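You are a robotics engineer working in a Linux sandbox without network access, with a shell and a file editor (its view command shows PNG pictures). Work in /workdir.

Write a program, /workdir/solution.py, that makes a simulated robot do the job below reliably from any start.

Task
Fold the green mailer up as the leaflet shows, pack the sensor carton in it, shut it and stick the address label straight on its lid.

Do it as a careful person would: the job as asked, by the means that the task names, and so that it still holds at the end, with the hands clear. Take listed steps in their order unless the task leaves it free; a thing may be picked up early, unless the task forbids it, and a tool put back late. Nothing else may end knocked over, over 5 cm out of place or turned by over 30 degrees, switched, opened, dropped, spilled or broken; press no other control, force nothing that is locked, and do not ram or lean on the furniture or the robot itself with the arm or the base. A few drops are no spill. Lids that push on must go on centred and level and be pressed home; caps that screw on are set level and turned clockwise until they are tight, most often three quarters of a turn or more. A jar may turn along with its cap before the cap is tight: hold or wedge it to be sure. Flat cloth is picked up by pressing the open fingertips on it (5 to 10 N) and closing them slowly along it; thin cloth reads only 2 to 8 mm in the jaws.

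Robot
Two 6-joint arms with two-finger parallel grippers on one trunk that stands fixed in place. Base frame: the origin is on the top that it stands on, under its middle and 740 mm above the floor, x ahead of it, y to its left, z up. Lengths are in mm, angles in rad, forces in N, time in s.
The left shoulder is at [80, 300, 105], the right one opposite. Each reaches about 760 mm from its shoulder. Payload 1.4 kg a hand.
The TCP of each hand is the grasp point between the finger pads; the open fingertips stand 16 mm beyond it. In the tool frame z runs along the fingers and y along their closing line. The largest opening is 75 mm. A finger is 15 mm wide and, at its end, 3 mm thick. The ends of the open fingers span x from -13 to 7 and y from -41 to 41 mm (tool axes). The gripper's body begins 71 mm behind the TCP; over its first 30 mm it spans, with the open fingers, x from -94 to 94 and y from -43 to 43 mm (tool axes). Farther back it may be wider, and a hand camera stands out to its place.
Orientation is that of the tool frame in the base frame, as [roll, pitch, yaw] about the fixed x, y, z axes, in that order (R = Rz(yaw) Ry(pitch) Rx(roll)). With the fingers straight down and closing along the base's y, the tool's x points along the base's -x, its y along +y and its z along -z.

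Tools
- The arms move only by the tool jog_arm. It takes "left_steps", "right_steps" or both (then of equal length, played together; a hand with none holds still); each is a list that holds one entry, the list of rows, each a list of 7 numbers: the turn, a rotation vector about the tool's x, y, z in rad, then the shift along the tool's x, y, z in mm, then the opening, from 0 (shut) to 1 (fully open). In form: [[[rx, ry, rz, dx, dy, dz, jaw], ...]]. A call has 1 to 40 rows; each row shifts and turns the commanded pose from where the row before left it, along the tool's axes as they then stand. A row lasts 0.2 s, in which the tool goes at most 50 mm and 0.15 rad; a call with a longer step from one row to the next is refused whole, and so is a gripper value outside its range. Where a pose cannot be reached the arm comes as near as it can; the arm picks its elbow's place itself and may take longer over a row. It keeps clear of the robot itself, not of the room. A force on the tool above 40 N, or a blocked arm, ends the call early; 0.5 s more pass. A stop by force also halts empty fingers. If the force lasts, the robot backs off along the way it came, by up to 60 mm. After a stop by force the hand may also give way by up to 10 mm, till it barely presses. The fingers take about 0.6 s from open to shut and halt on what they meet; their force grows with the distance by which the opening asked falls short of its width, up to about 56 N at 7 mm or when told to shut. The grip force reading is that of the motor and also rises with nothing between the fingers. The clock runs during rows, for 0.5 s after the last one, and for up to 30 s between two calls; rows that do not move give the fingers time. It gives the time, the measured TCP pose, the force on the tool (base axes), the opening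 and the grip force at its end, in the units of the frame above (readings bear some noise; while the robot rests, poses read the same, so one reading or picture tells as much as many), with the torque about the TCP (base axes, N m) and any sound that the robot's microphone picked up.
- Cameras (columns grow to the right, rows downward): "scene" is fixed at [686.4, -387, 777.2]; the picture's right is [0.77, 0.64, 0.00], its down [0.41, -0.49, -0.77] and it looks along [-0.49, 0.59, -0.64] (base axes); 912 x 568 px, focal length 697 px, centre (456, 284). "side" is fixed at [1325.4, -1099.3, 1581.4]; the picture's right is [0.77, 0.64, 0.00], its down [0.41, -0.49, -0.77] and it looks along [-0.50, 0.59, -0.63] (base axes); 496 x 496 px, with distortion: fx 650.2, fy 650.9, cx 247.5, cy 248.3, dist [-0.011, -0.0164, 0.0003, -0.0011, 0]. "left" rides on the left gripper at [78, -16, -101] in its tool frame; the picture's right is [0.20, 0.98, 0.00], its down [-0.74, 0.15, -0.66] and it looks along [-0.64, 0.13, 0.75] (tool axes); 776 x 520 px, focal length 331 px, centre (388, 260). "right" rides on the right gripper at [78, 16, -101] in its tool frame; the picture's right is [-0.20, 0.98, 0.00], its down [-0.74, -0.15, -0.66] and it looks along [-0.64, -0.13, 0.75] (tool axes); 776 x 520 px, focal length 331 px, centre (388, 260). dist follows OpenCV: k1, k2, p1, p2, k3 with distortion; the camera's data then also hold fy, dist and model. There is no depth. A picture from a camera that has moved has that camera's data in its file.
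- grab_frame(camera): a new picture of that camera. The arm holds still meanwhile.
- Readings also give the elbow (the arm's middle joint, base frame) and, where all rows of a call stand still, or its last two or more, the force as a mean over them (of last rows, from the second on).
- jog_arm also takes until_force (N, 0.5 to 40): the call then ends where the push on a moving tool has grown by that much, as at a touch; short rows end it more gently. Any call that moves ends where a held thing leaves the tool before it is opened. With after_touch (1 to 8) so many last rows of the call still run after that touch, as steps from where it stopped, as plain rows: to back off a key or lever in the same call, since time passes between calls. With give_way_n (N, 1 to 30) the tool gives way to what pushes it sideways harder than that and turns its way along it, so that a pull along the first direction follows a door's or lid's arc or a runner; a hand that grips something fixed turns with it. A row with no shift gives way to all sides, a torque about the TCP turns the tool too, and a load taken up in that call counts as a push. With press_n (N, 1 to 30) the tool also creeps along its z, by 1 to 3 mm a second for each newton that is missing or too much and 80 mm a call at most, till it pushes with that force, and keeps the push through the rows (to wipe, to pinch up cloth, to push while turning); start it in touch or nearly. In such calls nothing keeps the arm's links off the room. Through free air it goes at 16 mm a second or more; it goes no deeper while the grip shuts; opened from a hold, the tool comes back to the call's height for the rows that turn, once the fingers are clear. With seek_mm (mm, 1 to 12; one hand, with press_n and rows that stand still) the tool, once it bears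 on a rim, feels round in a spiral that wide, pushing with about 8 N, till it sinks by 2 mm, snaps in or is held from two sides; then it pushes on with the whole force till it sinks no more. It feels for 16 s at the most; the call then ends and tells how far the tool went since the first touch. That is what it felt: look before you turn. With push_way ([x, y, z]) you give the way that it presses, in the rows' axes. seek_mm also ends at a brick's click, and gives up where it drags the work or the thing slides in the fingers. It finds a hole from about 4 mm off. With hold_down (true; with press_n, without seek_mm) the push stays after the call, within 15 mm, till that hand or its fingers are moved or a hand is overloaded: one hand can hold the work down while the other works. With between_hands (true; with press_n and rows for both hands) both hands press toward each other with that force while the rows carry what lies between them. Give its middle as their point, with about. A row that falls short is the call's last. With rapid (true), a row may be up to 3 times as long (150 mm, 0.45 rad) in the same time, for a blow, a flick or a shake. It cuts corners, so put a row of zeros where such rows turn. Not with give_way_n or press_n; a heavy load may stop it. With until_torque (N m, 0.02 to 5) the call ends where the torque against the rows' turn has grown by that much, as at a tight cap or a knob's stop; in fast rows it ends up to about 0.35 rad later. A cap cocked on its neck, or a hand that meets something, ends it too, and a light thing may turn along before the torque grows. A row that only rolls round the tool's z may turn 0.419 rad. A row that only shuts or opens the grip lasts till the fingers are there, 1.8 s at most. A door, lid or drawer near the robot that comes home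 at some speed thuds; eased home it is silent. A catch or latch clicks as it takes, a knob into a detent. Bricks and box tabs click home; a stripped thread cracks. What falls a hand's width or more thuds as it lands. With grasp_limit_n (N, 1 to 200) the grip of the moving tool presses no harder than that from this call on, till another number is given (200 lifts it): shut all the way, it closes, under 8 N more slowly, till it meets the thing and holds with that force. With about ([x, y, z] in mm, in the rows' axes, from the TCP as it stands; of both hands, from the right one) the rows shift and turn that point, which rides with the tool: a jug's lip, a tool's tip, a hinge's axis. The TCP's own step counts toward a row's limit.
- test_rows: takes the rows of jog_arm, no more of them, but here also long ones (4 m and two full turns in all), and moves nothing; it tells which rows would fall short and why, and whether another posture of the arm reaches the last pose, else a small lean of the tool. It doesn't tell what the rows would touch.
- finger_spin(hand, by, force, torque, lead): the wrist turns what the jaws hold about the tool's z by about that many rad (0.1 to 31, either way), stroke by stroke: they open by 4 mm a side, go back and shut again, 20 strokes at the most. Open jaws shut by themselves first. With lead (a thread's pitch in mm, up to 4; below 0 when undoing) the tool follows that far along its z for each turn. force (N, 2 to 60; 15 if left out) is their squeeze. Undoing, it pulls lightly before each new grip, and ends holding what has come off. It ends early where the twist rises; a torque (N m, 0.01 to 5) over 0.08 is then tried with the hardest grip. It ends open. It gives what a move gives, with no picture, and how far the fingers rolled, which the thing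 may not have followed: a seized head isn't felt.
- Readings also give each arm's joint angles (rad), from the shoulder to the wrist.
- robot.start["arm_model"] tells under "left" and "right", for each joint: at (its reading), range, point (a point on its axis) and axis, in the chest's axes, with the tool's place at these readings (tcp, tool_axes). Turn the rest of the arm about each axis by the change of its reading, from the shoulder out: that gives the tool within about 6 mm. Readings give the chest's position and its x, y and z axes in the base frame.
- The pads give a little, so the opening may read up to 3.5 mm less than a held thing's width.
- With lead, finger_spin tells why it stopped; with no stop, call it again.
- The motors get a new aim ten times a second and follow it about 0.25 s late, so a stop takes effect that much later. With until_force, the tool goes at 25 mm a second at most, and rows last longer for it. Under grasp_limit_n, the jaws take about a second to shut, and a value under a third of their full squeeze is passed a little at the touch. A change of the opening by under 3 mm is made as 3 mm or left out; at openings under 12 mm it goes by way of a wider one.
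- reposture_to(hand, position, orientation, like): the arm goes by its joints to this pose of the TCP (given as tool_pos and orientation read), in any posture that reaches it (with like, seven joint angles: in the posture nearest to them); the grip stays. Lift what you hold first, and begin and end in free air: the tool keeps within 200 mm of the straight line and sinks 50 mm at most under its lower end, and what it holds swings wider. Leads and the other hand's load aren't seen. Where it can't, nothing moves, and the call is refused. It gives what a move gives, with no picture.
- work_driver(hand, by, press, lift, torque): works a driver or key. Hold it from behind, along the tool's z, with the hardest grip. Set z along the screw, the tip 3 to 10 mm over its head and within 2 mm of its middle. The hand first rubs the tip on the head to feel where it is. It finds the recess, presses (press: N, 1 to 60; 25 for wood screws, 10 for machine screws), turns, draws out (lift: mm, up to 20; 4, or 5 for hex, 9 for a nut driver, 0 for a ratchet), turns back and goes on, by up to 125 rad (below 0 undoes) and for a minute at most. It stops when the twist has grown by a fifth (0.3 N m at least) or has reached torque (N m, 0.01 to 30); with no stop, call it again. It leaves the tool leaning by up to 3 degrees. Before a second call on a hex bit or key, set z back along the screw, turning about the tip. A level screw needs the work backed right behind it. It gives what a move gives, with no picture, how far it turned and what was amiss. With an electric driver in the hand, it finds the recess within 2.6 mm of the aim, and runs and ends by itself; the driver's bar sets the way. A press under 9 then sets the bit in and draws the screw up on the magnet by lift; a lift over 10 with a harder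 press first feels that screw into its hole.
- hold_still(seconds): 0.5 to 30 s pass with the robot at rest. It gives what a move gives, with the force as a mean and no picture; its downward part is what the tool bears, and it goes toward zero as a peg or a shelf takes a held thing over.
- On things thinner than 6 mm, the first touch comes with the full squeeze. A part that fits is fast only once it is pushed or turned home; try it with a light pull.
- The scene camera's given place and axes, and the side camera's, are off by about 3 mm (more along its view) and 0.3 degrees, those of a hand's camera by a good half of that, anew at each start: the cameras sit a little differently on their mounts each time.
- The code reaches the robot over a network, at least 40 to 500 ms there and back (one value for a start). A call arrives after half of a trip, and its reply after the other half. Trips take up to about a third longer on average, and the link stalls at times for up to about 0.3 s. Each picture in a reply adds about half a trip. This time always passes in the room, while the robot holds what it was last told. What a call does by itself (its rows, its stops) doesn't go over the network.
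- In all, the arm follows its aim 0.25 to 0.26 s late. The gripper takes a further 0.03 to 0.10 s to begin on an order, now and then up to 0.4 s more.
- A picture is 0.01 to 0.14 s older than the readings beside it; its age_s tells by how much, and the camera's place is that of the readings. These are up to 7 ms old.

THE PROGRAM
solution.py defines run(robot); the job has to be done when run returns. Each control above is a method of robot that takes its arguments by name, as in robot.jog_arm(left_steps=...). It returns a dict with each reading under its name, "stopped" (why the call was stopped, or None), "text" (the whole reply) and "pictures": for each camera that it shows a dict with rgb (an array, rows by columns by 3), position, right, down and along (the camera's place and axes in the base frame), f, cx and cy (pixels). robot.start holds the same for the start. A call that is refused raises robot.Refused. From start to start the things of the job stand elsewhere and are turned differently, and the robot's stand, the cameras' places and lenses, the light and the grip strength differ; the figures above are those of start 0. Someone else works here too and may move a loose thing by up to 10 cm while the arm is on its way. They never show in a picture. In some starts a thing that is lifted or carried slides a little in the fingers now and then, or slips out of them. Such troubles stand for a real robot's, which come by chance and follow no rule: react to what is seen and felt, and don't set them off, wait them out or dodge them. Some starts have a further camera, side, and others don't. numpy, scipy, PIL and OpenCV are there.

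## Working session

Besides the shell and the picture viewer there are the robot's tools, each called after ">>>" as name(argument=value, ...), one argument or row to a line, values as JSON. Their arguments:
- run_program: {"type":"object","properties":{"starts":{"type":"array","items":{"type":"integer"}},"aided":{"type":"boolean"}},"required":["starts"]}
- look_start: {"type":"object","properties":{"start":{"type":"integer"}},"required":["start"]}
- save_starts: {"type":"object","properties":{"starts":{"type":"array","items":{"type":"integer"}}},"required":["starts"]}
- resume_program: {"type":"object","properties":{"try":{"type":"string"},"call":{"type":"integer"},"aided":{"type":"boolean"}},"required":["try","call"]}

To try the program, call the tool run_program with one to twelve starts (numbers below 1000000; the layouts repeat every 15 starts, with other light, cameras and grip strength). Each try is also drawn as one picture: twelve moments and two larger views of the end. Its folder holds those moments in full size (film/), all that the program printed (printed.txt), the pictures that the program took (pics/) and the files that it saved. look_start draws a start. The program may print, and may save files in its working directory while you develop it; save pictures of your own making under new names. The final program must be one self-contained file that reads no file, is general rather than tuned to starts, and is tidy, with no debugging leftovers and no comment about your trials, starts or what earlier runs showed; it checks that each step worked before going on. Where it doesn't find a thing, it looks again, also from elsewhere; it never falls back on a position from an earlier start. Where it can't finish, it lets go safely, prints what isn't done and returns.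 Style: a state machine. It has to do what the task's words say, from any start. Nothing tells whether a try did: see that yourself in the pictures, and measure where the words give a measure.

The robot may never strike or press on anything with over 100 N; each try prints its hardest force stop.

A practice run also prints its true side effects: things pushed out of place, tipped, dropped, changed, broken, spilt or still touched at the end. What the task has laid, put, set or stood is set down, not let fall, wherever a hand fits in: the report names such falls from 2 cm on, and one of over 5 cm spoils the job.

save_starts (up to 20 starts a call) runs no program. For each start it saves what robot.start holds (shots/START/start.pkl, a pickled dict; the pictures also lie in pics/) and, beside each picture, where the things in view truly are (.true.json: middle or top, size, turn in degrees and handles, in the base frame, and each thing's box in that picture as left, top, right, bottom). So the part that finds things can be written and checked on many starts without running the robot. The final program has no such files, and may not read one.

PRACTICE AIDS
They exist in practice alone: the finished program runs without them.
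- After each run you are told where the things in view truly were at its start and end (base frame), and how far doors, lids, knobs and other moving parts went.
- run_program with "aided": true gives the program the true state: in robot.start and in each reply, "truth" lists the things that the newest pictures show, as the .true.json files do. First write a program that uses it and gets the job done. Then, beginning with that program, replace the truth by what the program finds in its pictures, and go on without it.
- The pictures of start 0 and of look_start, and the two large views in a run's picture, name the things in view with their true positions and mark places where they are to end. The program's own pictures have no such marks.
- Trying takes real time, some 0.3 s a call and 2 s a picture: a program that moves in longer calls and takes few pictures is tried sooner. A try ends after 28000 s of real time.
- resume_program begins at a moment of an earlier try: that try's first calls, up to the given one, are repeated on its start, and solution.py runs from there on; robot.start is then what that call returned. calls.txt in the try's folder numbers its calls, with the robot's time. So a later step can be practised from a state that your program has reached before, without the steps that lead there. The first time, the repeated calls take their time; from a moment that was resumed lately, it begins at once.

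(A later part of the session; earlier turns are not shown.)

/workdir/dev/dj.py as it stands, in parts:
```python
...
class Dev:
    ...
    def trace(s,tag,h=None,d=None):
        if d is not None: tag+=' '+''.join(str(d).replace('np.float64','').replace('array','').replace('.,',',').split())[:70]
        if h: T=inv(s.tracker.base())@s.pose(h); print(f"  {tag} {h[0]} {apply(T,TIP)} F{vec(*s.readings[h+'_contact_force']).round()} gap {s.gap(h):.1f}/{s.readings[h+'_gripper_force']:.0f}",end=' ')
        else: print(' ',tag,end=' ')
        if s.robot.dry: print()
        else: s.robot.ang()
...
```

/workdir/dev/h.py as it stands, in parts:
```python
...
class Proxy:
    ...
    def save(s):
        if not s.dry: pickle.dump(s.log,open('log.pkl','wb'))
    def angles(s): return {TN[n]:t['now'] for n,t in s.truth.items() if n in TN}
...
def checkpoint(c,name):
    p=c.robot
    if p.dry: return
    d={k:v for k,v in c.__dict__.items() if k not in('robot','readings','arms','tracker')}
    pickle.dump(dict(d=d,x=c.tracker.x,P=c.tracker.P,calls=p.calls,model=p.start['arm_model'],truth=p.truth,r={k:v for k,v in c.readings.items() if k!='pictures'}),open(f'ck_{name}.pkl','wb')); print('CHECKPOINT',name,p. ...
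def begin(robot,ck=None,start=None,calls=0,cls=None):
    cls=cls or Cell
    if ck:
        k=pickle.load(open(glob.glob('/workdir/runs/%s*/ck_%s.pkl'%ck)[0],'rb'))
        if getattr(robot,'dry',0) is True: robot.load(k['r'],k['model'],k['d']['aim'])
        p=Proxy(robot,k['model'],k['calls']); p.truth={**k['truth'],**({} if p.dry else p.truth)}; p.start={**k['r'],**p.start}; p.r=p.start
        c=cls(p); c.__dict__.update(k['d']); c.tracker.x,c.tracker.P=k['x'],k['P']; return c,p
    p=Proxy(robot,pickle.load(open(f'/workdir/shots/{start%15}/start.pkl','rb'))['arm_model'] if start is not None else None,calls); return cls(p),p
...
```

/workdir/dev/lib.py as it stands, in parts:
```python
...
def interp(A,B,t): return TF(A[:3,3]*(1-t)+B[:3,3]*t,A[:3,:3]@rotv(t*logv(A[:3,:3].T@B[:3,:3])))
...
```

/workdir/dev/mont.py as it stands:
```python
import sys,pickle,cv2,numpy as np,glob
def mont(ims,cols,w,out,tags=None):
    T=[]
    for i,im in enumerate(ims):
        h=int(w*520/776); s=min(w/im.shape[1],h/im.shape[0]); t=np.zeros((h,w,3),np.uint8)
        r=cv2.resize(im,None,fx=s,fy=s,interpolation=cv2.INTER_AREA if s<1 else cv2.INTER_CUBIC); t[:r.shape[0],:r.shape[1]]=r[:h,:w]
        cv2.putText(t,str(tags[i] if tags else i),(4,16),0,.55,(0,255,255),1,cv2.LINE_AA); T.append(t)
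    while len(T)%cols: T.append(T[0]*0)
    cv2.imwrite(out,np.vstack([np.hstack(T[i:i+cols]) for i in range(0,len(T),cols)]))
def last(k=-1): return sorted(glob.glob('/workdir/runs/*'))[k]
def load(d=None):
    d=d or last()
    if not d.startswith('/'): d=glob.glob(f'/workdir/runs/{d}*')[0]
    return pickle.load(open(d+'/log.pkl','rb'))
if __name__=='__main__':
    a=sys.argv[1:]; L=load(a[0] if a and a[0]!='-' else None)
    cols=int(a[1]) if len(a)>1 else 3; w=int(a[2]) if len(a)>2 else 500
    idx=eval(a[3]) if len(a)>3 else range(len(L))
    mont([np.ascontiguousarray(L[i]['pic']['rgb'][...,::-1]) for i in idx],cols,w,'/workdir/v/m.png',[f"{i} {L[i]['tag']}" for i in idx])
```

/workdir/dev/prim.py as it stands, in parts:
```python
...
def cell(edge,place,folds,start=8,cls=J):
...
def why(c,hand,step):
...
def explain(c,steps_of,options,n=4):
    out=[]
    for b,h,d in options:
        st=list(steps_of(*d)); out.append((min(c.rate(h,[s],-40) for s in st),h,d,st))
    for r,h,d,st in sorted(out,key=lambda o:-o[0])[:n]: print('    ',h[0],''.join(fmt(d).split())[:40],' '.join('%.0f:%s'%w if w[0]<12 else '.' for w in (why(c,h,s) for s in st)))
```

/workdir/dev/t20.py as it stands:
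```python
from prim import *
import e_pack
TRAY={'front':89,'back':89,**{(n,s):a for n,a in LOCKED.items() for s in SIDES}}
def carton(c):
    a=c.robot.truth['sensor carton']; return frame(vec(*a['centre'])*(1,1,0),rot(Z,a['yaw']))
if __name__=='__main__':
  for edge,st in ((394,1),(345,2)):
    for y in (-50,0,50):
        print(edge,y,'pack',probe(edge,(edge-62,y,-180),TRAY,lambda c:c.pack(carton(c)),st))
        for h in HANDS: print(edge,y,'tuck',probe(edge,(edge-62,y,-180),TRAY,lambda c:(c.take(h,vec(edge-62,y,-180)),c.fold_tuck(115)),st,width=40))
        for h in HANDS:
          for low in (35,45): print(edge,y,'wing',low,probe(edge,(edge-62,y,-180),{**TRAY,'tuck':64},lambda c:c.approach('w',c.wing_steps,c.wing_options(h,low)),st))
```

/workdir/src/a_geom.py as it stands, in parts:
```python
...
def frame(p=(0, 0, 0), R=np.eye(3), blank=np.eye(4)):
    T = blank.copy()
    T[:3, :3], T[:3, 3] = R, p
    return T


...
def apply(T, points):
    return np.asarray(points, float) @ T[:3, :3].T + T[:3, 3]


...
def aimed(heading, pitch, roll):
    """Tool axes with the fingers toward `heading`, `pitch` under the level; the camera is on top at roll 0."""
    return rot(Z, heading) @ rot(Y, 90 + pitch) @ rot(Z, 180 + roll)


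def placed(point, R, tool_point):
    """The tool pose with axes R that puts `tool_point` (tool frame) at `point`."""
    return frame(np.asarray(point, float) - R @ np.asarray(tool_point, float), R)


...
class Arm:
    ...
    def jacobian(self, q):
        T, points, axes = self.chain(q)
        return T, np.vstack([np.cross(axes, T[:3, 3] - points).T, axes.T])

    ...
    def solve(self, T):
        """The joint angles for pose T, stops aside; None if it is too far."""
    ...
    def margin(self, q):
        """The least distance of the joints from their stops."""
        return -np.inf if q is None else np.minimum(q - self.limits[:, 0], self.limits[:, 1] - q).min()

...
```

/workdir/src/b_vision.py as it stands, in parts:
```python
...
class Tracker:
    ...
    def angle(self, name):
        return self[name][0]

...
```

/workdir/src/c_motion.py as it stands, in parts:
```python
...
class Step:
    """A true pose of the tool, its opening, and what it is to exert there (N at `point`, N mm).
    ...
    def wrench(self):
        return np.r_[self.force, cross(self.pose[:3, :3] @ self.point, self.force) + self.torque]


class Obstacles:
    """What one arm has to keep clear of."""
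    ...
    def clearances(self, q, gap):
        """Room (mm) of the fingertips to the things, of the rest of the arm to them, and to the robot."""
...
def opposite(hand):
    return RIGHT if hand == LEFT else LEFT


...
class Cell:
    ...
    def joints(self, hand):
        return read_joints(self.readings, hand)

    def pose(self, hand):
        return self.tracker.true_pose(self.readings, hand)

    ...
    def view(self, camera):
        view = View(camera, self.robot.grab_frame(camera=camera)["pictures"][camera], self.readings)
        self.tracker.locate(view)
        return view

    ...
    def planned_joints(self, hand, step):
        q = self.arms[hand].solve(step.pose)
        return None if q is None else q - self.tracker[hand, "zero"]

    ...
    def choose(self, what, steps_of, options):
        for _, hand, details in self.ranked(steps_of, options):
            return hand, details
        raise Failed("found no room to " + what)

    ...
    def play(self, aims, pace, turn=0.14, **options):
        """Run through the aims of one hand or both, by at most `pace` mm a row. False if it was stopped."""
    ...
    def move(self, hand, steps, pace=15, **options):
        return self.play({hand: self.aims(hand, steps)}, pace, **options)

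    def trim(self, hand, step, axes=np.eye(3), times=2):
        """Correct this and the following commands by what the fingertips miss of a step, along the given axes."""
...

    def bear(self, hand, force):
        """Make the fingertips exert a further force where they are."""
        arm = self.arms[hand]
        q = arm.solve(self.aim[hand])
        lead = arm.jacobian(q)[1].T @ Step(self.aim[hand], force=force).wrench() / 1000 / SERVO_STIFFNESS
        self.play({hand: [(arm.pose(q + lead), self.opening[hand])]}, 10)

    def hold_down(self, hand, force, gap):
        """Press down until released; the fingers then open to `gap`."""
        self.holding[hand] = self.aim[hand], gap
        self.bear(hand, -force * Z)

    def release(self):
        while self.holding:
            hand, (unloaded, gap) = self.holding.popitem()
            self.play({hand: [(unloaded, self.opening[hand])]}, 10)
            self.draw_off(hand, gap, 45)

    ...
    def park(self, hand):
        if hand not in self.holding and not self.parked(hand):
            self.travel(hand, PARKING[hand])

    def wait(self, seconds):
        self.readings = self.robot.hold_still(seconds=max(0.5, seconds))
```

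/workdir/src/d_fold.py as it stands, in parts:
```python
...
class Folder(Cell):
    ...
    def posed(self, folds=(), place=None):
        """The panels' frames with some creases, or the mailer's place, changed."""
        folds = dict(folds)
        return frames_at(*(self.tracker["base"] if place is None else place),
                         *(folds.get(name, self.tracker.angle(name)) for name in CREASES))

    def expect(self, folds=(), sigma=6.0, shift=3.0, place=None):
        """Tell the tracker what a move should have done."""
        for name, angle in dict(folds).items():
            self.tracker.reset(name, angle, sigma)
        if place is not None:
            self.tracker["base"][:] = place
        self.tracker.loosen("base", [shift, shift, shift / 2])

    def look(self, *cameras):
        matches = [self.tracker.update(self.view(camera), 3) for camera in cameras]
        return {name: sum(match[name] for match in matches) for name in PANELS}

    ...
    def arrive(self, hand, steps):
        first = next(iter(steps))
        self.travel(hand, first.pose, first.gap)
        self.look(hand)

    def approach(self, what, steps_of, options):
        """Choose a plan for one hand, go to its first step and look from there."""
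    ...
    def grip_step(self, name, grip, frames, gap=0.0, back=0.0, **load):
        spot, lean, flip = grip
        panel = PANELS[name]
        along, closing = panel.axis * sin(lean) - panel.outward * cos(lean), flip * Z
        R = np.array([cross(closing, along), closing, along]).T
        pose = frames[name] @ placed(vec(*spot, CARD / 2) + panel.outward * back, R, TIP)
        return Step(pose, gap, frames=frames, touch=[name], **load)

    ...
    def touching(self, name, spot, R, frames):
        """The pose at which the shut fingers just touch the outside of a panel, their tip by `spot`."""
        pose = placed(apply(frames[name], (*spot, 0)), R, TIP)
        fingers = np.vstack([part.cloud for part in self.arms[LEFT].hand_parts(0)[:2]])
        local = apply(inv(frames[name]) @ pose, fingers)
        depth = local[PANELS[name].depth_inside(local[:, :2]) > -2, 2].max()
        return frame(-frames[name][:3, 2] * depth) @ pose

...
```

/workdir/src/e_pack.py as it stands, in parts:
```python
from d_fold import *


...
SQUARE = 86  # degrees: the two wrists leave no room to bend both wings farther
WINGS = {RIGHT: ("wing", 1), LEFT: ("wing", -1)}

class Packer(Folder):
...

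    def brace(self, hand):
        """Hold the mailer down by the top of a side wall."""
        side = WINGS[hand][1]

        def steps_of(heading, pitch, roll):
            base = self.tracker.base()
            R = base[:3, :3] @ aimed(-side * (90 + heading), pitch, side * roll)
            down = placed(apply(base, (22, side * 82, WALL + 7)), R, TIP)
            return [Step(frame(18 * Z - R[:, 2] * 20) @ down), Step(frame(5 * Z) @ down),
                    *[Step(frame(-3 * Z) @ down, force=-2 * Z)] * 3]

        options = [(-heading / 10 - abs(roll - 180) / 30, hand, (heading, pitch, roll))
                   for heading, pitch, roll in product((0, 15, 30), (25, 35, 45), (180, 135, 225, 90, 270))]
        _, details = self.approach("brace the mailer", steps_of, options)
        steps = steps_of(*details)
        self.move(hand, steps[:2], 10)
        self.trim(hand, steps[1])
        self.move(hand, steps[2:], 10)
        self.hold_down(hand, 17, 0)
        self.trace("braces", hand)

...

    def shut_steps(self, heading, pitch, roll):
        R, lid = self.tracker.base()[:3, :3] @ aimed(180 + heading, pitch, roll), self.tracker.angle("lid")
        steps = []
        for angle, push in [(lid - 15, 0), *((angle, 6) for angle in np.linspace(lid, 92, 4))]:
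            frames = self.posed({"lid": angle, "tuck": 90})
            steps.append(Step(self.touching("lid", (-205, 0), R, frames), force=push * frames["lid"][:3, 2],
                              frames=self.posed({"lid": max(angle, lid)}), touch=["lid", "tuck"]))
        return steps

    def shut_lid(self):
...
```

```bash
cd /workdir; python3 - <<'E'
s=open('src/e_pack.py').read()
old=s[s.index("    def brace(self"):s.index("    def shut_steps(")]
new='''    def brace_steps(self, side, along, reach, heading, pitch, roll):
        """The shut fingers come down on the top of a side wall, their tip `reach` past its inner edge."""
        base, R = self.tracker.base(), aimed(-side * (90 + heading), pitch, side * roll)
        down = placed(vec(along, side * (79.5 - reach), 0), R, TIP)
        fingers = apply(down, FINGERTIPS)
        down[2, 3] += WALL + 3.5 - fingers[np.abs(side * fingers[:, 1] - 84.5) < 5, 2].min()
        down, outward = base @ down, base[:3, 1] * side
        return [Step(frame(12 * Z + outward * (20 + reach)) @ down), Step(frame(5 * Z + outward * (6 + reach)) @ down),
                Step(frame(5 * Z) @ down), *[Step(frame(-3 * Z) @ down, force=-2 * Z)] * 3]

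    def brace(self, hand, steps):
        self.move(hand, steps[:2], 10)
        self.trim(hand, steps[1])
        self.move(hand, steps[2:], 8)
        self.hold_down(hand, 17, 0)
        self.trace("braces", hand)

    def tuck_step(self, side, aim, lid, tuck, push=0.0, pull=0.0):
        """A fingertip on the tuck flap; `pull` (N) is toward the flap's edge."""
        first, last, roll = aim
        heading = np.interp(lid + tuck, (40, 160), (first, last))
        frames = self.posed({"lid": lid, "tuck": tuck})
        R = self.tracker.base()[:3, :3] @ aimed(180 + side * heading, np.interp(lid + tuck, (40, 160), (45, 40)), side * roll)
        return Step(self.touching("tuck", (-225 - 27, side * 25), R, frames), touch=["tuck"],
                    force=frames["tuck"][:3, :3] @ vec(-pull, 0, push),
                    frames=self.posed({"lid": lid, "tuck": max(tuck, self.tracker.angle("tuck"))}))

    def tuck_in(self):
        """The flap is creased while a finger under a wing stops the lid; then it is drawn down behind the front wall."""
        (holder,), lid, rest = self.holding, self.tracker.angle("lid"), self.tracker.angle("tuck")
        hand = opposite(holder)
        side = WINGS[hand][1]

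        def touch_steps(*aim):
            steps = [self.tuck_step(side, aim, lid, rest + ahead) for ahead in (-28, 10)]
            return [Step(steps[0].pose @ frame(-25 * Z))] + steps

        def follow(stages, extra=0.0):
            for lid, tuck, push, pull in stages:
                step = self.tuck_step(side, aim, lid, tuck, push + extra, pull)
                self.move(hand, [step], 8)
                face = self.posed({"lid": lid, "tuck": tuck})["tuck"][:3, :3]
                miss = (apply(step.pose, TIP) - apply(self.pose(hand), TIP)) @ face
                extra += np.clip(miss[2] / self.softness(hand, face[:, 2]), -2, 2)
                self.trace("tuck %d %d miss %s extra %.1f" % (lid, tuck, miss, extra), hand)
            return extra

        _, aim = self.choose("reach the tuck flap", touch_steps,
                             [(0, hand, aim) for aim in product((85, 70), (25,), (135, 120, 150))])
        self.arrive(hand, touch_steps(*aim))
        self.move(hand, touch_steps(*aim)[:2], 8)
        self.trim(hand, touch_steps(*aim)[1])
        self.move(hand, touch_steps(*aim)[2:], 8)
        self.correction[hand][:] = 0
        self.trace("on the tuck", hand)
        self.release()
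        self.holding[hand] = self.aim[hand], 0
        self.expect({"lid": lid, "tuck": rest + 3}, 4, 3)
        options = [(heading / 5 - pitch / 3, holder, (heading, pitch, roll))
                   for heading, pitch, roll in product((0, 15, 30, 40), (6, 12, 18), (250, 270))]
        if self.robot.dry:
            import prim; prim.explain(self, partial(self.brace_steps, -side, 40, 15), options, 24)
        _, lean = self.approach("brace the mailer", partial(self.brace_steps, -side, 40, 15), options)
        self.brace(holder, self.brace_steps(-side, 40, 15, *lean))
        del self.holding[hand]
        self.view(holder)
        extra = follow([(46, 5, 3, 0), (49, 15, 5, 0), (49, 30, 7, 0), (49, 45, 8.5, 0), (49, 60, 10, 0), (49, 75, 11, 0), (49, 88, 12, 0), (49, 98, 13, 0), (49, 98, 13, 0)])
        self.view(holder)
        self.wait(2)
        follow([(49, 85, 7, 0), (48, 70, 3, 0), (47, 62, 2, 0)])
        unloaded, _ = self.holding.pop(holder)
        self.play({holder: [(unloaded, 0)]}, 10)
        self.move(holder, self.brace_steps(-side, 40, 15, *lean)[2:3], 8)
        self.brace(holder, self.brace_steps(-side, 36, 0, *lean)[1:])
        checkpoint(self, "creased")
        follow([(49, 72, 4, -1), (51, 84, 7, -1), (52, 96, 10, -1), (52, 107, 12, 0), (52, 116, 13, 0), (52, 116, 13, 0),
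                (59, 116, 13, 3), (66, 115, 13, 3), (72, 110, 12, 3), (74, 106, 10, 3)])
        self.view(holder); self.view(hand)
        self.move(hand, [Step(self.pose(hand) @ frame(-40 * Z))], 10)
        self.expect({"lid": 70, "tuck": 99}, 5, 3)
        self.look(holder, hand)

'''
s=s.replace(old,new).replace('WINGS = {RIGHT','''FINGERTIPS = np.array([(x + spread * t, y * (3 + 5 * t), 16 - 33 * t) for x, spread in ((4, 1), (-9, -31)) for y in SIDES
                       for t in np.linspace(0, 1, 23)])
WINGS = {RIGHT''').replace('from d_fold import *','from d_fold import *\nfrom h import checkpoint')
open('src/e_pack.py','w').write(s)
s=open('src/c_motion.py').read()
s=s.replace('''    def bear(self''','''    def softness(self, hand, direction):
        """By how many mm the fingertips give way in a direction to a newton along it."""
        arm = self.arms[hand]
        torques = arm.jacobian(self.joints(hand))[1].T @ Step(self.aim[hand], force=direction).wrench()
        return (torques ** 2 / SERVO_STIFFNESS).sum() / 1000

    def bear(self''')
open('src/c_motion.py','w').write(s)
E
cd dev; cat > exp.py <<'E'
from dj import *
from d_fold import *
CK=('037_start1','wings')
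def go(c,p):
    c.tuck_in(); checkpoint(c,'tuck')
    if not p.dry and p.angles()['tuck']<85: return
    c.shut_lid(); checkpoint(c,'shut')
    for h in HANDS: c.park(h)
    c.wait(10); c.trace('end'); c.look('scene')
def run(robot):
    c,p=begin(robot,ck=CK,cls=J)
    try: go(c,p)
    finally: p.save()
E
python3 dry.py 037 2>&1 | head -30 | cut -c1-160
```

```text
  on the tuck r [ 31.8  25.1 164.1] F[ 1.  0. -1.] gap 2.4/0 
     l (0,18,250) . . 11:rootB/w- 10:rootA/o- 10:rootA/o- 10:rootA/o-
     l (0,18,270) . . 11:rootA/o- 9:rootA/o- 9:rootA/o- 9:rootA/o-
     l (0,12,250) 7:j4 8:j4 10:j4 10:rootA/o- 10:rootA/o- 10:rootA/o-
     l (0,12,270) 6:j4 7:j4 10:j4 9:rootA/o- 9:rootA/o- 9:rootA/o-
     l (15,18,250) 4:j2 2:j2 2:j2 1:j2 1:j2 1:j2
     l (0,6,250) 1:j4 2:j4 6:j4 6:j4 6:j4 6:j4
     l (0,6,270) 0:j4 2:j4 5:j4 5:j4 5:j4 5:j4
     l (15,18,270) 3:j2 1:j2 1:j2 -0:j2 -0:j2 -0:j2
     l (15,12,250) -1:j2 -2:j2 -3:j2 -3:j2 -3:j2 -3:j2
     l (15,12,270) -2:j2 -3:j2 -3:j2 -4:j2 -4:j2 -4:j2
     l (15,6,270) -6:j2 -6:j2 -6:j2 -6:j2 -6:j2 -6:j2
     l (15,6,250) -6:j2 -6:j2 -6:j2 -6:j2 -6:j2 -6:j2
     l (30,18,250) -9:j2 -10:j2 -10:j2 -10:j2 -10:j2 -10:j2
     l (30,18,270) -11:j2 -12:j2 -11:j2 -12:j2 -12:j2 -12:j2
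     l (30,12,250) -14:j2 -14:j2 -14:j2 -14:j2 -14:j2 -14:j2
     l (30,12,270) -15:j2 -16:j2 -15:j2 -15:j2 -15:j2 -15:j2
     l (40,18,250) -15:j2 -16:j2 -15:j2 -16:j2 -16:j2 -16:j2
     l (30,6,250) -17:j2 -17:j2 -16:j2 -16:j2 -16:j2 -16:j2
     l (30,6,270) -18:j2 -17:j2 -16:j2 -16:j2 -16:j2 -16:j2
     l (40,18,270) -17:j2 -18:j2 -17:j2 -18:j2 -18:j2 -18:j2
     l (40,12,250) -20:j2 -20:j2 -19:j2 -20:j2 -20:j2 -20:j2
     l (40,12,270) -22:j2 -22:j2 -20:j2 -21:j2 -21:j2 -21:j2
     l (40,6,250) -24:j2 -23:j2 -22:j2 -22:j2 -22:j2 -22:j2
     l (40,6,270) -24:j2 -23:j2 -22:j2 -25:j3 -25:j3 -25:j3
  brace the mailer (0,18,250) l [ 40.  -99.5  76.2] F[1. 0. 1.] gap 2.4/60 
  braces l [ 43.1 -86.9  -2.9] F[1. 0. 1.] gap 2.4/60 
  tuck 46 5 miss [-0.  -0.1 -0. ] extra -0.0 r [ 37.6  25.1 158.7] F[ 1.  0. -1.] gap 2.4/0 
  tuck 49 15 miss [-0.  -0.1 -0. ] extra -0.0 r [ 45.2  25.1 151.1] F[ 1.  0. -1.] gap 2.4/0 
  tuck 49 30 miss [-0.  -0.1 -0. ] extra -0.0 r [ 48.7  25.1 145.9] F[ 1.  0. -1.] gap 2.4/0 
```

```bash
cd /workdir; sed -i 's/options = \[(heading \/ 5 - pitch \/ 3, holder/options = [(-pitch, holder/; s/product((0, 15, 30, 40), (6, 12, 18), (250, 270))/product((0,), (12, 18), (270,))/' src/e_pack.py; cd dev; python3 dry.py 037 2>&1 | tail -3 | cut -c1-160
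```

```text
  pressed l [ 45.9 -13.1  37.3] F[1. 0. 1.] gap 2.4/60 
  end 
dry ok, robot s 82.2 cpu 4.4
```

>>> resume_program(
  try="037_start1",
  call=307,
  aided=true,
)

```text
start 1: the program ran to its end; ended at 855 s after 55 calls; force stops 0; side effects: post box left dust is still touched; post box flap is still touched; post box left roll is still touched; picture: runs/043_start1/film.png
truly, at the start (base frame, mm): green mailer middle [199.0, 242.0, 2.0], turned 103.0 degrees; sensor carton middle [136.0, -116.0, 16.0], turned 91.0 degrees; green mailer inside top [195.0, 241.0, 3.0], turned 103.0 degrees; address label middle [124.0, 554.0, 75.0], turned 91.0 degrees; green mailer front wall middle [282.0, 262.0, 2.0], turned to 0.0 degrees (shut 90.0, open 0.0); green mailer right front ear middle [256.0, 368.0, 2.0], turned to -0.0 degrees (shut 90.0, open 0.0); green mailer left front ear middle [307.0, 154.0, 2.0], turned to -0.0 degrees (shut 90.0, open 0.0); green mailer right outer wall middle [172.0, 356.0, 2.0], turned to -0.0 degrees (shut 90.0, open 0.0); green mailer left outer wall middle [226.0, 127.0, 2.0], turned to -0.0 degrees (shut 90.0, open 0.0); green mailer right wall top middle [164.0, 388.0, 2.0], turned to 0.0 degrees (shut 90.0, open 0.0); green mailer left wall top middle [234.0, 96.0, 2.0], turned to 0.0 degrees (shut 90.0, open 0.0); green mailer right inner wall middle [157.0, 418.0, 2.0], turned to 0.0 degrees (shut 90.0, open 0.0); green mailer left inner wall middle [241.0, 65.0, 2.0], turned to 0.0 degrees (shut 90.0, open 0.0); green mailer back wall middle [116.0, 222.0, 2.0], turned to -0.0 degrees (shut 90.0, open 0.0); green mailer right back ear middle [92.0, 329.0, 2.0], turned to 0.0 degrees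 (shut 90.0, open 0.0); green mailer left back ear middle [143.0, 115.0, 2.0], turned to 0.0 degrees (shut 90.0, open 0.0)
truly, at the end (base frame, mm): green mailer middle [311.0, -1.0, 2.0], turned -99.0 degrees; sensor carton middle [305.0, 4.0, 19.0], turned 81.0 degrees; green mailer inside top [314.0, -2.0, 3.0], turned -99.0 degrees; address label middle [124.0, 554.0, 75.0], turned 91.0 degrees; green mailer left front ear middle [292.0, 88.0, 29.0], turned to 89.5 degrees (shut 90.0, open 0.0); green mailer left wall top middle [324.0, 83.0, 59.0], turned to 94.3 degrees (shut 90.0, open 0.0); green mailer left lid wing middle [322.0, 75.0, 76.0], turned to 89.5 degrees (shut 90.0, open 0.0); green mailer left outer wall middle [324.0, 87.0, 31.0], turned to 89.6 degrees (shut 90.0, open 0.0); green mailer left inner wall middle [323.0, 80.0, 30.0], turned to 86.0 degrees (shut 90.0, open 0.0); green mailer tuck flap middle [258.0, 7.0, 136.0], turned to 13.9 degrees (shut 90.0, open 0.0); green mailer left back ear middle [355.0, 78.0, 30.0], turned to 89.5 degrees (shut 90.0, open 0.0); green mailer right lid wing middle [298.0, -78.0, 76.0], turned to 87.8 degrees (shut 90.0, open 0.0); green mailer lid middle [324.0, -3.0, 93.0], turned to 53.9 degrees (shut 90.0, open 0.0); green mailer right wall top middle [297.0, -85.0, 60.0], turned to 80.3 degrees (shut 90.0, open 0.0); green mailer front wall middle [255.0, 8.0, 30.0], turned to 89.6 degrees (shut 90.0, open 0.0); green mailer right front ear middle [266.0, -80.0, 29.0], turned to 89.5 degrees (shut 90.0, open 0.0)
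truly, parts that move: green mailer front wall turns from 90 (shut) to 0 (open) degrees: 0 at the start, 0 to 89.6 on the way, 89.6 at the end; green mailer right front ear turns from 90 (shut) to 0 (open) degrees: -0 at the start, -0 to 89.5 on the way, 89.5 at the end; green mailer left front ear turns from 90 (shut) to 0 (open) degrees: -0 at the start, -0 to 89.5 on the way, 89.5 at the end; green mailer right outer wall turns from 90 (shut) to 0 (open) degrees: -0 at the start, -0 to 89.6 on the way, 89.6 at the end; green mailer left outer wall turns from 90 (shut) to 0 (open) degrees: -0 at the start, -0 to 89.9 on the way, 89.6 at the end; green mailer right wall top turns from 90 (shut) to 0 (open) degrees: 0 at the start, 0 to 80.3 on the way, 80.3 at the end; green mailer left wall top turns from 90 (shut) to 0 (open) degrees: 0 at the start, 0 to 94.4 on the way, 94.3 at the end; green mailer right inner wall turns from 90 (shut) to 0 (open) degrees: 0 at the start, 0 to 99 on the way, 98.9 at the end
137.5] F[-4.  1. 11.] gap 0.0/0 LI=48 w-=90 w+=88 TU=20 | [327.   4. 179.] 0 c333
  tuck 49 98 miss [-34.6 -11.6 -13.6] extra 2.1 r [ 12.2  36.6 134.9] F[-2.  0. 10.] gap 0.0/0 LI=49 w-=91 w+=88 TU=23 | [327.   4. 179.] 0 c334
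  tuck 49 98 miss [-33.8 -10.3 -12.5] extra 0.1 r [ 13.6  35.3 134.8] F[-0. -1.  6.] gap 0.0/0 LI=49 w-=91 w+=88 TU=23 | [327.   4. 179.] 0 c335
  tuck 49 85 miss [-30.2  -7.7  -4.6] extra -2.0 r [ 21.9  32.7 136.2] F[6. 0. 4.] gap 0.0/0 LI=49 w-=91 w+=88 TU=20 | [325.   3. 178.] 1 c338
  tuck 48 70 miss [-20.4  -4.7   3.9] extra -1.0 r [ 32.9  29.7 140.7] F[ 4. -0.  2.] gap 0.0/0 LI=49 w-=91 w+=88 TU=13 | [322.   1. 176.] 1 c339
  tuck 47 62 miss [-14.7  -5.1   2.8] extra -0.4 r [ 35.9  30.1 141.3] F[ 3. -0.  2.] gap 0.0/0 LI=49 w-=91 w+=88 TU=11 | [320.   0. 175.] 1 c340
  braces l [ 33.5 -80.   57.9] F[ 2.  1. 19.] gap 0.0/18 LI=47 w-=88 w+=88 TU=10 | [314.   0. 172.] 0 c345
CHECKPOINT creased 345
  tuck 49 72 miss [-9.5 -4.5  5.5] extra 1.5 r [ 44.6  29.5 134.4] F[-2. -2.  4.] gap 0.0/0 LI=50 w-=88 w+=88 TU=10 | [314.   0. 172.] 0 c346
  tuck 51 84 miss [-16.3  -6.1   5.4] extra 3.5 r [ 41.5  31.1 130.9] F[-7. -2. 10.] gap 0.0/0 LI=56 w-=88 w+=88 TU=10 | [314.   0. 172.] 0 c347
  tuck 52 96 miss [-26.2 -10.4 -10.7] extra 1.5 r [ 23.   35.4 125.3] F[-1.  1.  4.] gap 0.0/0 LI=55 w-=88 w+=88 TU=16 | [321.   2. 176.] 0 c348
  tuck 52 107 miss [-25.6 -15.3 -19. ] extra -0.5 r [ 14.1  40.3 122.3] F[-1. -2.  4.] gap 0.0/0 LI=54 w-=88 w+=88 TU=20 | [321.   2. 176.] 0 c349
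  tuck 52 116 miss [-25.5 -15.7 -21.6] extra -2.5 r [ 10.3  40.7 123.7] F[-0. -2.  1.] gap 0.0/0 LI=54 w-=88 w+=88 TU=18 | [321.   2. 176.] 0 c350
  tuck 52 116 miss [-24.6 -14.  -20.8] extra -4.5 r [ 11.3  39.  123. ] F[ 0. -3.  2.] gap 0.0/0 LI=54 w-=88 w+=88 TU=19 | [321.   2. 176.] 0 c351
  tuck 59 116 miss [-31.1 -12.8 -25.3] extra -6.5 r [ 13.7  37.8 120.2] F[ 1. -2.  8.] gap 0.0/0 LI=54 w-=88 w+=88 TU=22 | [321.   2. 176.] 0 c352
  tuck 66 115 miss [-40.8 -12.4 -32.6] extra -8.5 r [ 13.7  37.4 120.4] F[ 0. -5. 10.] gap 0.0/0 LI=54 w-=88 w+=88 TU=24 | [321.   2. 176.] 0 c353
  tuck 72 110 miss [-50.7 -11.5 -36. ] extra -10.5 r [ 15.1  36.5 120.2] F[ 4. -5. 12.] gap 0.0/0 LI=55 w-=88 w+=88 TU=25 | [321.   2. 176.] 0 c354
  tuck 74 106 miss [-54.6 -10.4 -35. ] extra -12.5 r [ 16.3  35.4 119.4] F[ 6. -7. 17.] gap 0.0/0 LI=55 w-=88 w+=88 TU=25 | [320.   3. 176.] 0 c355
   look 6 lr [ 0 79] err [17.1  2.8  8.4] t--16 i-+15 LI+16 w--2 TU+85
   ADOPT
CHECKPOINT tuck 362
```

```bash
cd /workdir; head -16 runs/043*/printed.txt | cut -c1-200; cd dev; python3 mont.py 043 3 520 "[2,3,4]"
```

```text
   look 0 r [35 44] err [-1.1 -1.5 -0.6] BA-3 LI+3
  on the tuck r [ 27.6  23.6 163.5] F[ 1.  1. -0.] gap 0.0/0 LI=40 w-=87 w+=87 | [ 329.    5. -180.] 0 c313
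   look 1 l [ 95 109] err [-0.9 -3.2 -0.6] BA-2 LI+3
  brace the mailer (0,12,270) l [  39.1 -101.9   73.8] F[-1. -1. -0.] gap 0.0/18 LI=39 w-=87 w+=87 | [ 329.    5. -180.] 0 c320
  braces l [ 37.8 -64.9  58. ] F[ 1. -1. 18.] gap 0.0/19 LI=39 w-=87 w+=87 | [ 328.    4. -180.] 0 c325
  tuck 46 5 miss [-0.4  1.5  0.1] extra 0.0 r [ 37.7  23.5 158.3] F[1. 1. 1.] gap 0.0/0 LI=42 w-=87 w+=87 TU=6 | [ 327.    4. -180.] 0 c327
  tuck 49 15 miss [-2.3  1.4  7.6] extra 0.9 r [ 40.1  23.6 156.6] F[ 4. -0.  5.] gap 0.0/0 LI=42 w-=87 w+=87 TU=8 | [327.   4. 179.] 0 c328
  tuck 49 30 miss [-6.   0.7  9.2] extra 2.0 r [ 41.3  24.3 153.3] F[3. 1. 9.] gap 0.0/0 LI=42 w-=87 w+=87 TU=12 | [327.   4. 179.] 0 c329
  tuck 49 45 miss [-11.5   0.6  11.8] extra 3.8 r [ 40.5  24.4 151.3] F[ 1. -1. 12.] gap 0.0/0 LI=42 w-=87 w+=87 TU=14 | [327.   4. 179.] 0 c330
  tuck 49 60 miss [-18.9   0.    8.5] extra 5.4 r [ 36.2  25.  145.2] F[-0.  0. 12.] gap 0.0/0 LI=42 w-=88 w+=87 TU=16 | [327.   4. 179.] 0 c331
  tuck 49 75 miss [-28.3  -4.5   2.3] extra 6.1 r [ 27.   29.5 140.7] F[ 0. -0. 13.] gap 0.0/0 LI=45 w-=89 w+=88 TU=19 | [327.   4. 179.] 0 c332
  tuck 49 88 miss [-32.4  -8.2  -5.1] extra 4.1 r [ 20.1  33.2 137.5] F[-4.  1. 11.] gap 0.0/0 LI=48 w-=90 w+=88 TU=20 | [327.   4. 179.] 0 c333
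  tuck 49 98 miss [-34.6 -11.6 -13.6] extra 2.1 r [ 12.2  36.6 134.9] F[-2.  0. 10.] gap 0.0/0 LI=49 w-=91 w+=88 TU=23 | [327.   4. 179.] 0 c334
  tuck 49 98 miss [-33.8 -10.3 -12.5] extra 0.1 r [ 13.6  35.3 134.8] F[-0. -1.  6.] gap 0.0/0 LI=49 w-=91 w+=88 TU=23 | [327.   4. 179.] 0 c335
  tuck 49 85 miss [-30.2  -7.7  -4.6] extra -2.0 r [ 21.9  32.7 136.2] F[6. 0. 4.] gap 0.0/0 LI=49 w-=91 w+=88 TU=20 | [325.   3. 178.] 1 c338
  tuck 48 70 miss [-20.4  -4.7   3.9] extra -1.0 r [ 32.9  29.7 140.7] F[ 4. -0.  2.] gap 0.0/0 LI=49 w-=91 w+=88 TU=13 | [322.   1. 176.] 1 c339
```

View /workdir/v/m.png

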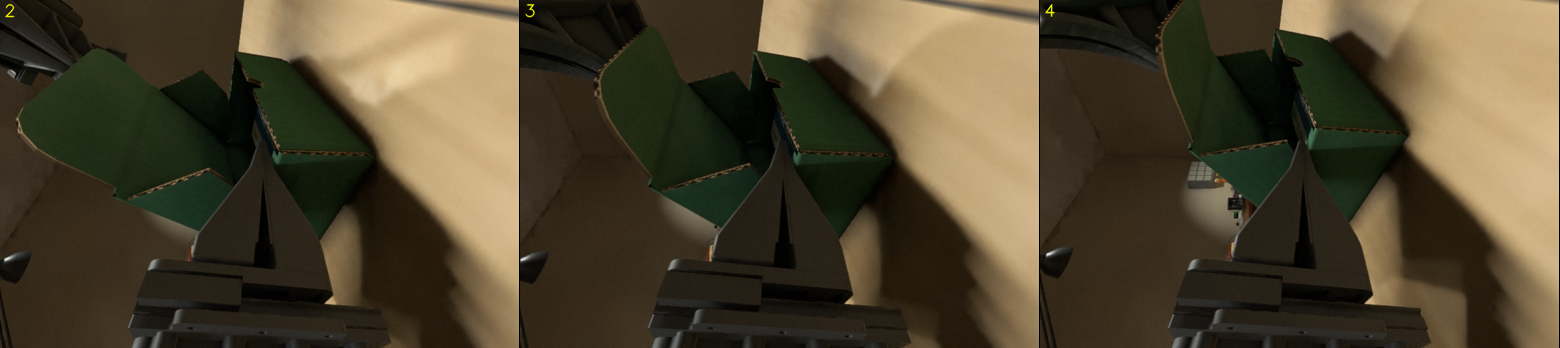

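```bash
cd /workdir/dev; cat > t22.py <<'E'
from t20 import *
F={**TRAY,'lid':40,('wing',1):87,('wing',-1):87}
c=cell(394,(330,0,-180),F,1,Probe); c.things.pop('carton'); arm=c.arms[RIGHT]
def marg(place,grip,st):
    out=[]
    for l,t in st:
        q=arm.solve(c.grip_step('tuck',grip,c.posed({'lid':l,'tuck':t},place)).pose); out.append(np.degrees(arm.margin(q))-3)
    return out
for x in (295,332):
  for yaw in (-195,-180,-165,-150,-135,-120,-90):
    row=[]
    for y in (-50,0,50,100,150,200):
        best=max((min(marg((x,y,yaw),((-252,55),-lean,flip),[(40,20),(68,t),(40,60),(40,98)])),lean,flip) for lean in (70,80,90,100,110,120) for flip in SIDES for t in (0,20))
        row.append('%4.0f(%3d%+d)'%best)
    print(x,yaw,*row,flush=True)
E
python3 t22.py | cut -c1-230
```

```text
295 -195  -29( 90-1)  -21(100-1)  -13(100-1)   -9( 80-1)   -5( 80-1)   -5( 80-1)
295 -180  -14( 90-1)  -12( 90-1)   -9( 90-1)   -6( 90-1)   -4( 80-1)   -3( 80-1)
295 -165  -39( 90+1)  -39( 90+1)   -6( 90-1)   -6( 90-1)   -4( 80-1)    1( 80-1)
295 -150  -40( 80+1)  -46( 90+1)  -48( 90+1)  -45( 80-1)   -6( 90-1)   -3( 80-1)
295 -135  -47( 80+1)  -51( 80+1)  -58( 90+1)  -63( 90+1)  -55( 70-1)  -35( 70-1)
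295 -120  -57( 80+1)  -61( 80+1)  -68( 80+1)  -79( 80+1)  -88( 70+1)  -84( 70+1)
295 -90 -inf(120+1) -inf(120+1) -inf(120+1) -inf(120+1) -inf(120+1) -inf(120+1)
332 -195  -18( 90-1)  -15( 90-1)  -11( 90-1)   -6( 90-1)   -4( 80-1)   -5( 80-1)
332 -180   -8( 90-1)   -6( 90-1)   -6( 90-1)   -6( 90-1)   -1( 80-1)   -2( 80-1)
332 -165  -42( 90+1)  -43( 90+1)   -6( 90-1)   -6( 90-1)   -2( 80-1)    2( 80-1)
332 -150  -47( 80+1)  -51( 90+1)  -53( 90+1)  -47( 70-1)   -6( 90-1)   -2( 80-1)
332 -135  -54( 80+1)  -58( 80+1)  -66( 80+1)  -72( 90+1)  -54( 70-1)  -34( 70-1)
332 -120  -67( 80+1)  -73( 80+1)  -82( 70+1)  -94( 70+1) -inf(120+1) -inf(120+1)
332 -90 -inf(120+1) -inf(120+1) -inf(120+1) -inf(120+1) -inf(120+1) -inf(120+1)
```

```bash
cd /workdir/dev; cat > t23.py <<'E'
from t20 import *
import sys
for x,y in ((332,0),(295,0),(332,60),(332,-60)):
  c=cell(x+62,(x,y,-180),{**TRAY,'tuck':88},1,Probe); c.things.pop('carton'); wing=('wing',1); print(x,y)
  for lean in (-10,0,10,20,30,40):
    best=[]
    for flip,spot in product(SIDES,((-180,110),(-170,110))):
        st=[c.grip_step(wing,(spot,lean,flip),c.posed({'lid':l,wing:w,('wing',-1):w}),g) for l,w,g in ((0,0,24),(0,50,24),(15,50,24),(0,87,0),(20,87,0),(42,87,16))]
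        w=[why(c,RIGHT,s) for s in st]
        tips=[Obstacles(c,RIGHT,s.frames,skip=s.touch).clearances(c.planned_joints(RIGHT,s),s.gap)[0] if c.planned_joints(RIGHT,s) is not None else -99 for s in st]
        best.append((min(a[0] for a in w[2:]),flip,spot,w,tips))
    b=max(best,key=lambda b:b[0]); print('  ',lean,b[1],b[2],' '.join('%.0f:%s'%a for a in b[3]),'| tips',np.round(b[4]))
E
python3 t23.py | cut -c1-230
```

```text
332 0
   -10 1 (-180, 110) -78:j3 -16:j2 -64:j3 -20:j3 -81:j3 -162:link2 | tips [27. 27. 26. 24. 18. -1.]
   0 1 (-180, 110) -4:j4 -11:j2 -27:j3 0:j2 -63:j3 -132:link2 | tips [32. 32. 31. 17. 17. -1.]
   10 1 (-180, 110) 5:j4 -2:j2 -16:j2 9:j2 -30:j3 -97:link2 | tips [29. 26. 26. 11. 11.  3.]
   20 1 (-170, 110) 16:j4 6:j2 -9:j2 6:rootA/TU -6:cam/table -77:j3 | tips [27. 24. 24.  7.  7. -0.]
   30 1 (-180, 110) 26:j4 19:j2 2:j2 3:rootA/TU 3:rootA/TU -52:j3 | tips [27. 14. 14.  1.  1. -1.]
   40 1 (-180, 110) 27:j3 13:rootA/TU 12:j2 -1:rootA/TU -1:rootA/TU -24:cam/table | tips [27. 10. 10. -0. -0.  0.]
295 0
   -10 1 (-180, 110) -84:j3 -23:j2 -83:j3 -29:j3 -93:j3 -164:link2 | tips [27. 27. 26. 24. 18. -1.]
   0 1 (-180, 110) -4:j4 -17:j2 -35:j3 -3:j2 -78:j3 -136:link2 | tips [32. 32. 31. 17. 17. -1.]
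   10 1 (-180, 110) 5:j4 -7:j2 -22:j2 7:j2 -44:j3 -104:link2 | tips [29. 26. 26. 11. 11.  3.]
   20 1 (-170, 110) 16:j4 1:j2 -14:j2 6:rootA/TU -6:j2 -91:j3 | tips [27. 24. 24.  7.  7. -0.]
   30 1 (-170, 110) 26:j4 12:j2 -4:j2 0:rootA/TU 0:rootA/TU -68:j3 | tips [27. 16. 16.  2.  2.  2.]
   40 1 (-180, 110) 30:j3 13:rootA/TU 9:j2 -1:rootA/TU -1:rootA/TU -24:cam/table | tips [27. 10. 10. -0. -0.  0.]
332 60
   -10 1 (-180, 110) -38:j3 -10:j3 -50:j3 -17:j3 -72:j3 -164:link2 | tips [27. 27. 26. 24. 18. -1.]
   0 1 (-180, 110) 7:j4 -4:j2 -21:j3 12:j2 -56:j3 -134:link2 | tips [32. 31. 31. 17. 17. -1.]
   10 1 (-180, 110) 11:j4 3:j2 -9:j2 14:rootA/TU -26:j3 -101:link2 | tips [29. 26. 26. 11. 11.  3.]
   20 1 (-170, 110) 20:j4 12:j2 -2:j2 6:rootA/TU -6:cam/table -68:link2 | tips [27. 24. 24.  7.  7. -0.]
   30 1 (-180, 110) 30:j4 19:rootA/TU 8:j2 3:rootA/TU 3:rootA/TU -44:j3 | tips [27. 14. 14.  1.  1. -1.]
   40 1 (-180, 110) 37:rootA/LI 13:rootA/TU 13:rootA/TU -1:rootA/TU -1:rootA/TU -24:cam/table | tips [27. 10. 10. -0. -0.  0.]
332 -60
   -10 1 (-180, 110) -78:j3 -20:j2 -79:j3 -20:j3 -93:j3 -159:link2 | tips [27. 27. 26. 24. 18. -1.]
   0 1 (-180, 110) -64:j5 -14:j2 -36:j3 -10:j2 -74:j3 -128:link2 | tips [32. 32. 31. 17. 17. -1.]
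   10 1 (-180, 110) -11:j5 -5:j2 -21:j2 -1:j2 -34:j3 -92:link2 | tips [29. 26. 26. 11. 11.  3.]
   20 1 (-170, 110) 10:j3 3:j2 -13:j2 7:rootA/TU -15:j2 -90:j3 | tips [27. 24. 24.  7.  7. -0.]
   30 1 (-180, 110) 13:j3 16:j2 -2:j2 3:rootA/TU -5:j2 -63:j3 | tips [27. 14. 14.  1.  1. -1.]
   40 1 (-180, 110) 15:j3 13:rootA/TU 9:j2 -1:rootA/TU -1:rootA/TU -24:cam/table | tips [27. 10. 10. -0. -0.  0.]
```

```bash
cd /workdir/dev; cat > t23.py <<'E'
from t20 import *
W={('wing',1):50,('wing',-1):50}
for x,y in ((332,0),(295,0)):
  c=cell(x+62,(x,y,-180),{**TRAY,**W},1,Probe); c.things.pop('carton'); print(x,y,'B')
  for lean in (-75,-60,-45,-30,-15,0,15):
    best=[]
    for flip,v in product(SIDES,(0,30)):
        st=[c.grip_step('tuck',((-250,v),lean,flip),c.posed({'lid':l,'tuck':t}),g) for l,t,g in ((0,0,24),(0,30,0),(-4,60,0),(-8,90,0),(-8,105,0))]
        w=[why(c,RIGHT,s) for s in st]
        best.append((min(a[0] for a in w[:4]),flip,v,w))
    b=max(best,key=lambda b:b[0]); print('  ',lean,b[1],b[2],' '.join('%.0f:%s'%a for a in b[3]))
  print('C')
  for lid in (0,15):
   for lean in (-60,-45,-30,-15,0):
    best=[]
    for flip,v in product(SIDES,(0,30)):
        st=[]
        for a,g,t in ((265,50,55),(225,45,90),(185,42,135),(185,10,175)):
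            s=c.grip_step('lid',((-a,v),lean,flip),c.posed({'lid':lid,'tuck':t}),g); s.pose[:3,3]+=s.frames['lid'][:3,2]*(g/2-3); s.touch=['lid','tuck']; st.append(s)
        w=[why(c,RIGHT,s) for s in st]
        best.append((min(a[0] for a in w),flip,v,w))
    b=max(best,key=lambda b:b[0]); print('  ',lid,lean,b[1],b[2],' '.join('%.0f:%s'%a for a in b[3]))
  print('D')
  for heading,pitch in product((-20,0,20),(15,30,45)):
    best=[]
    for roll in (135,180,225,270,90):
        st=[]
        for l,w_ in ((0,25),(0,50),(10,88),(40,88),(66,88)):
            f=c.posed({'lid':l,'tuck':95,('wing',1):w_,('wing',-1):w_}); R=c.tracker.base()[:3,:3]@aimed(-(90+heading),pitch,roll)
            st.append(Step(c.touching(('wing',1),(-197,100),R,f),frames=f,touch=[('wing',1)]))
        w=[why(c,RIGHT,s) for s in st]
        best.append((min(a[0] for a in w),roll,w))
    b=max(best,key=lambda b:b[0]); print('  ',heading,pitch,b[1],' '.join('%.0f:%s'%a for a in b[2]))
E
python3 t23.py | cut -c1-230
```

```text
332 0 B
   -75 1 0 21:j4 22:rootA/LI 19:j2 9:j2 3:rail/w+
   -60 1 0 28:rootA/LI 28:rootA/LI 22:j2 6:j2 1:j2
   -45 1 0 20:j3 31:rootA/LI 28:j2 8:j2 2:j2
   -30 1 30 -0:j3 39:rootA/LI 32:j2 8:j2 2:j2
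   -15 -1 30 -6:j3 -7:j5 -1:j5 5:j2 -2:j2
   0 1 0 -99:far 5:j3 18:robot 17:robot 1:j3
   15 1 0 -99:far -99:far 14:j3 6:j4 -19:j3
C
   0 -60 1 0 34:j4 26:cam/w+ 2:rail/w+ 2:rail/w+
   0 -45 1 0 19:j3 29:j3 23:rail/w+ 23:rail/w+
   0 -30 1 30 -1:j3 10:j3 17:rail/w+ 17:rail/w+
   0 -15 -1 30 -8:j3 -6:j5 -6:j5 -5:j5
   0 0 1 0 -99:far -99:far -99:far -99:far
   15 -60 1 0 40:j1 26:cam/w+ 2:rail/w+ 2:rail/w+
   15 -45 1 0 40:j3 42:cam/w+ 23:rail/w+ 23:rail/w+
   15 -30 1 0 24:j3 32:j3 34:cam/w+ 39:j3
   15 -15 1 30 8:j3 18:j3 26:j3 25:j3
   15 0 1 30 -10:j3 1:j3 10:j3 8:j3
D
   -20 15 180 -26:j3 -22:j3 -13:j3 -6:j5 -4:j5
   -20 30 180 -8:j3 -5:j3 3:j3 14:j3 18:j5
   -20 45 180 -2:j3 0:j3 6:j3 13:rootA/LI 19:rootA/LI
   0 15 225 11:j4 11:j4 12:j4 13:j4 13:j4
   0 30 270 26:j4 26:j4 27:j4 26:rootB/LI 25:rootB/LI
   0 45 270 21:j3 23:j3 23:rootA/LI 22:rootB/LI 21:rootB/LI
   20 15 225 25:j4 23:j2 17:j2 6:j2 -2:j2
   20 30 225 36:j4 37:j4 27:rootB/TU 20:j2 12:j2
   20 45 270 32:rootB/TU 32:rootB/TU 22:rootB/TU 22:rootB/TU 20:rootA/LI
295 0 B
   -75 1 0 22:rootA/LI 22:rootA/LI 12:j2 2:j2 -2:j2
   -60 1 0 28:rootA/LI 28:rootA/LI 17:j2 0:j2 -5:j2
   -45 1 0 25:j3 31:rootA/LI 24:j2 3:j2 -3:j2
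   -30 1 0 6:j3 38:rootA/LI 34:j2 10:j2 2:j3
   -15 -1 30 -8:j5 -11:j5 -5:j5 1:j2 -7:j2
   0 -1 30 -20:j3 -21:j5 -20:j5 6:j5 -10:j3
   15 1 0 -99:far -99:far 8:j3 4:j4 -49:j3
C
   0 -60 1 0 36:j4 26:cam/w+ 2:rail/w+ 2:rail/w+
   0 -45 1 0 23:j3 33:j3 23:rail/w+ 23:rail/w+
   0 -30 1 30 4:j3 14:j3 17:rail/w+ 17:rail/w+
   0 -15 -1 30 -10:j5 -9:j5 -9:j5 -8:j5
   0 0 -1 30 -22:j3 -14:j5 -14:j5 -13:j5
   15 -60 1 0 33:j1 26:cam/w+ 2:rail/w+ 2:rail/w+
   15 -45 1 0 40:j1 42:j1 23:rail/w+ 23:rail/w+
   15 -30 1 0 25:j3 34:j3 34:cam/w+ 40:cam/w+
   15 -15 1 30 9:j3 19:j3 27:j3 26:j3
   15 0 1 30 -8:j3 2:j3 12:j3 10:j3
D
   -20 15 270 -18:j3 -14:j3 -4:j3 8:j3 12:j4
   -20 30 180 -2:j3 0:j3 8:j3 19:j3 23:j5
   -20 45 180 3:j3 5:j3 11:j3 13:rootA/LI 19:rootA/LI
   0 15 270 10:j4 11:j4 12:j4 13:j4 11:j2
   0 30 225 26:j4 27:j4 23:rootA/LI 22:rootB/LI 21:j2
   0 45 270 25:j3 26:j3 23:rootA/LI 22:rootB/LI 21:rootB/LI
   20 15 225 18:j2 15:j2 10:j2 -1:j2 -9:j2
   20 30 225 33:j2 31:j2 25:j2 14:j2 5:j2
   20 45 225 32:rootB/LI 30:rootB/LI 20:rootA/LI 18:rootA/LI 19:j2
```

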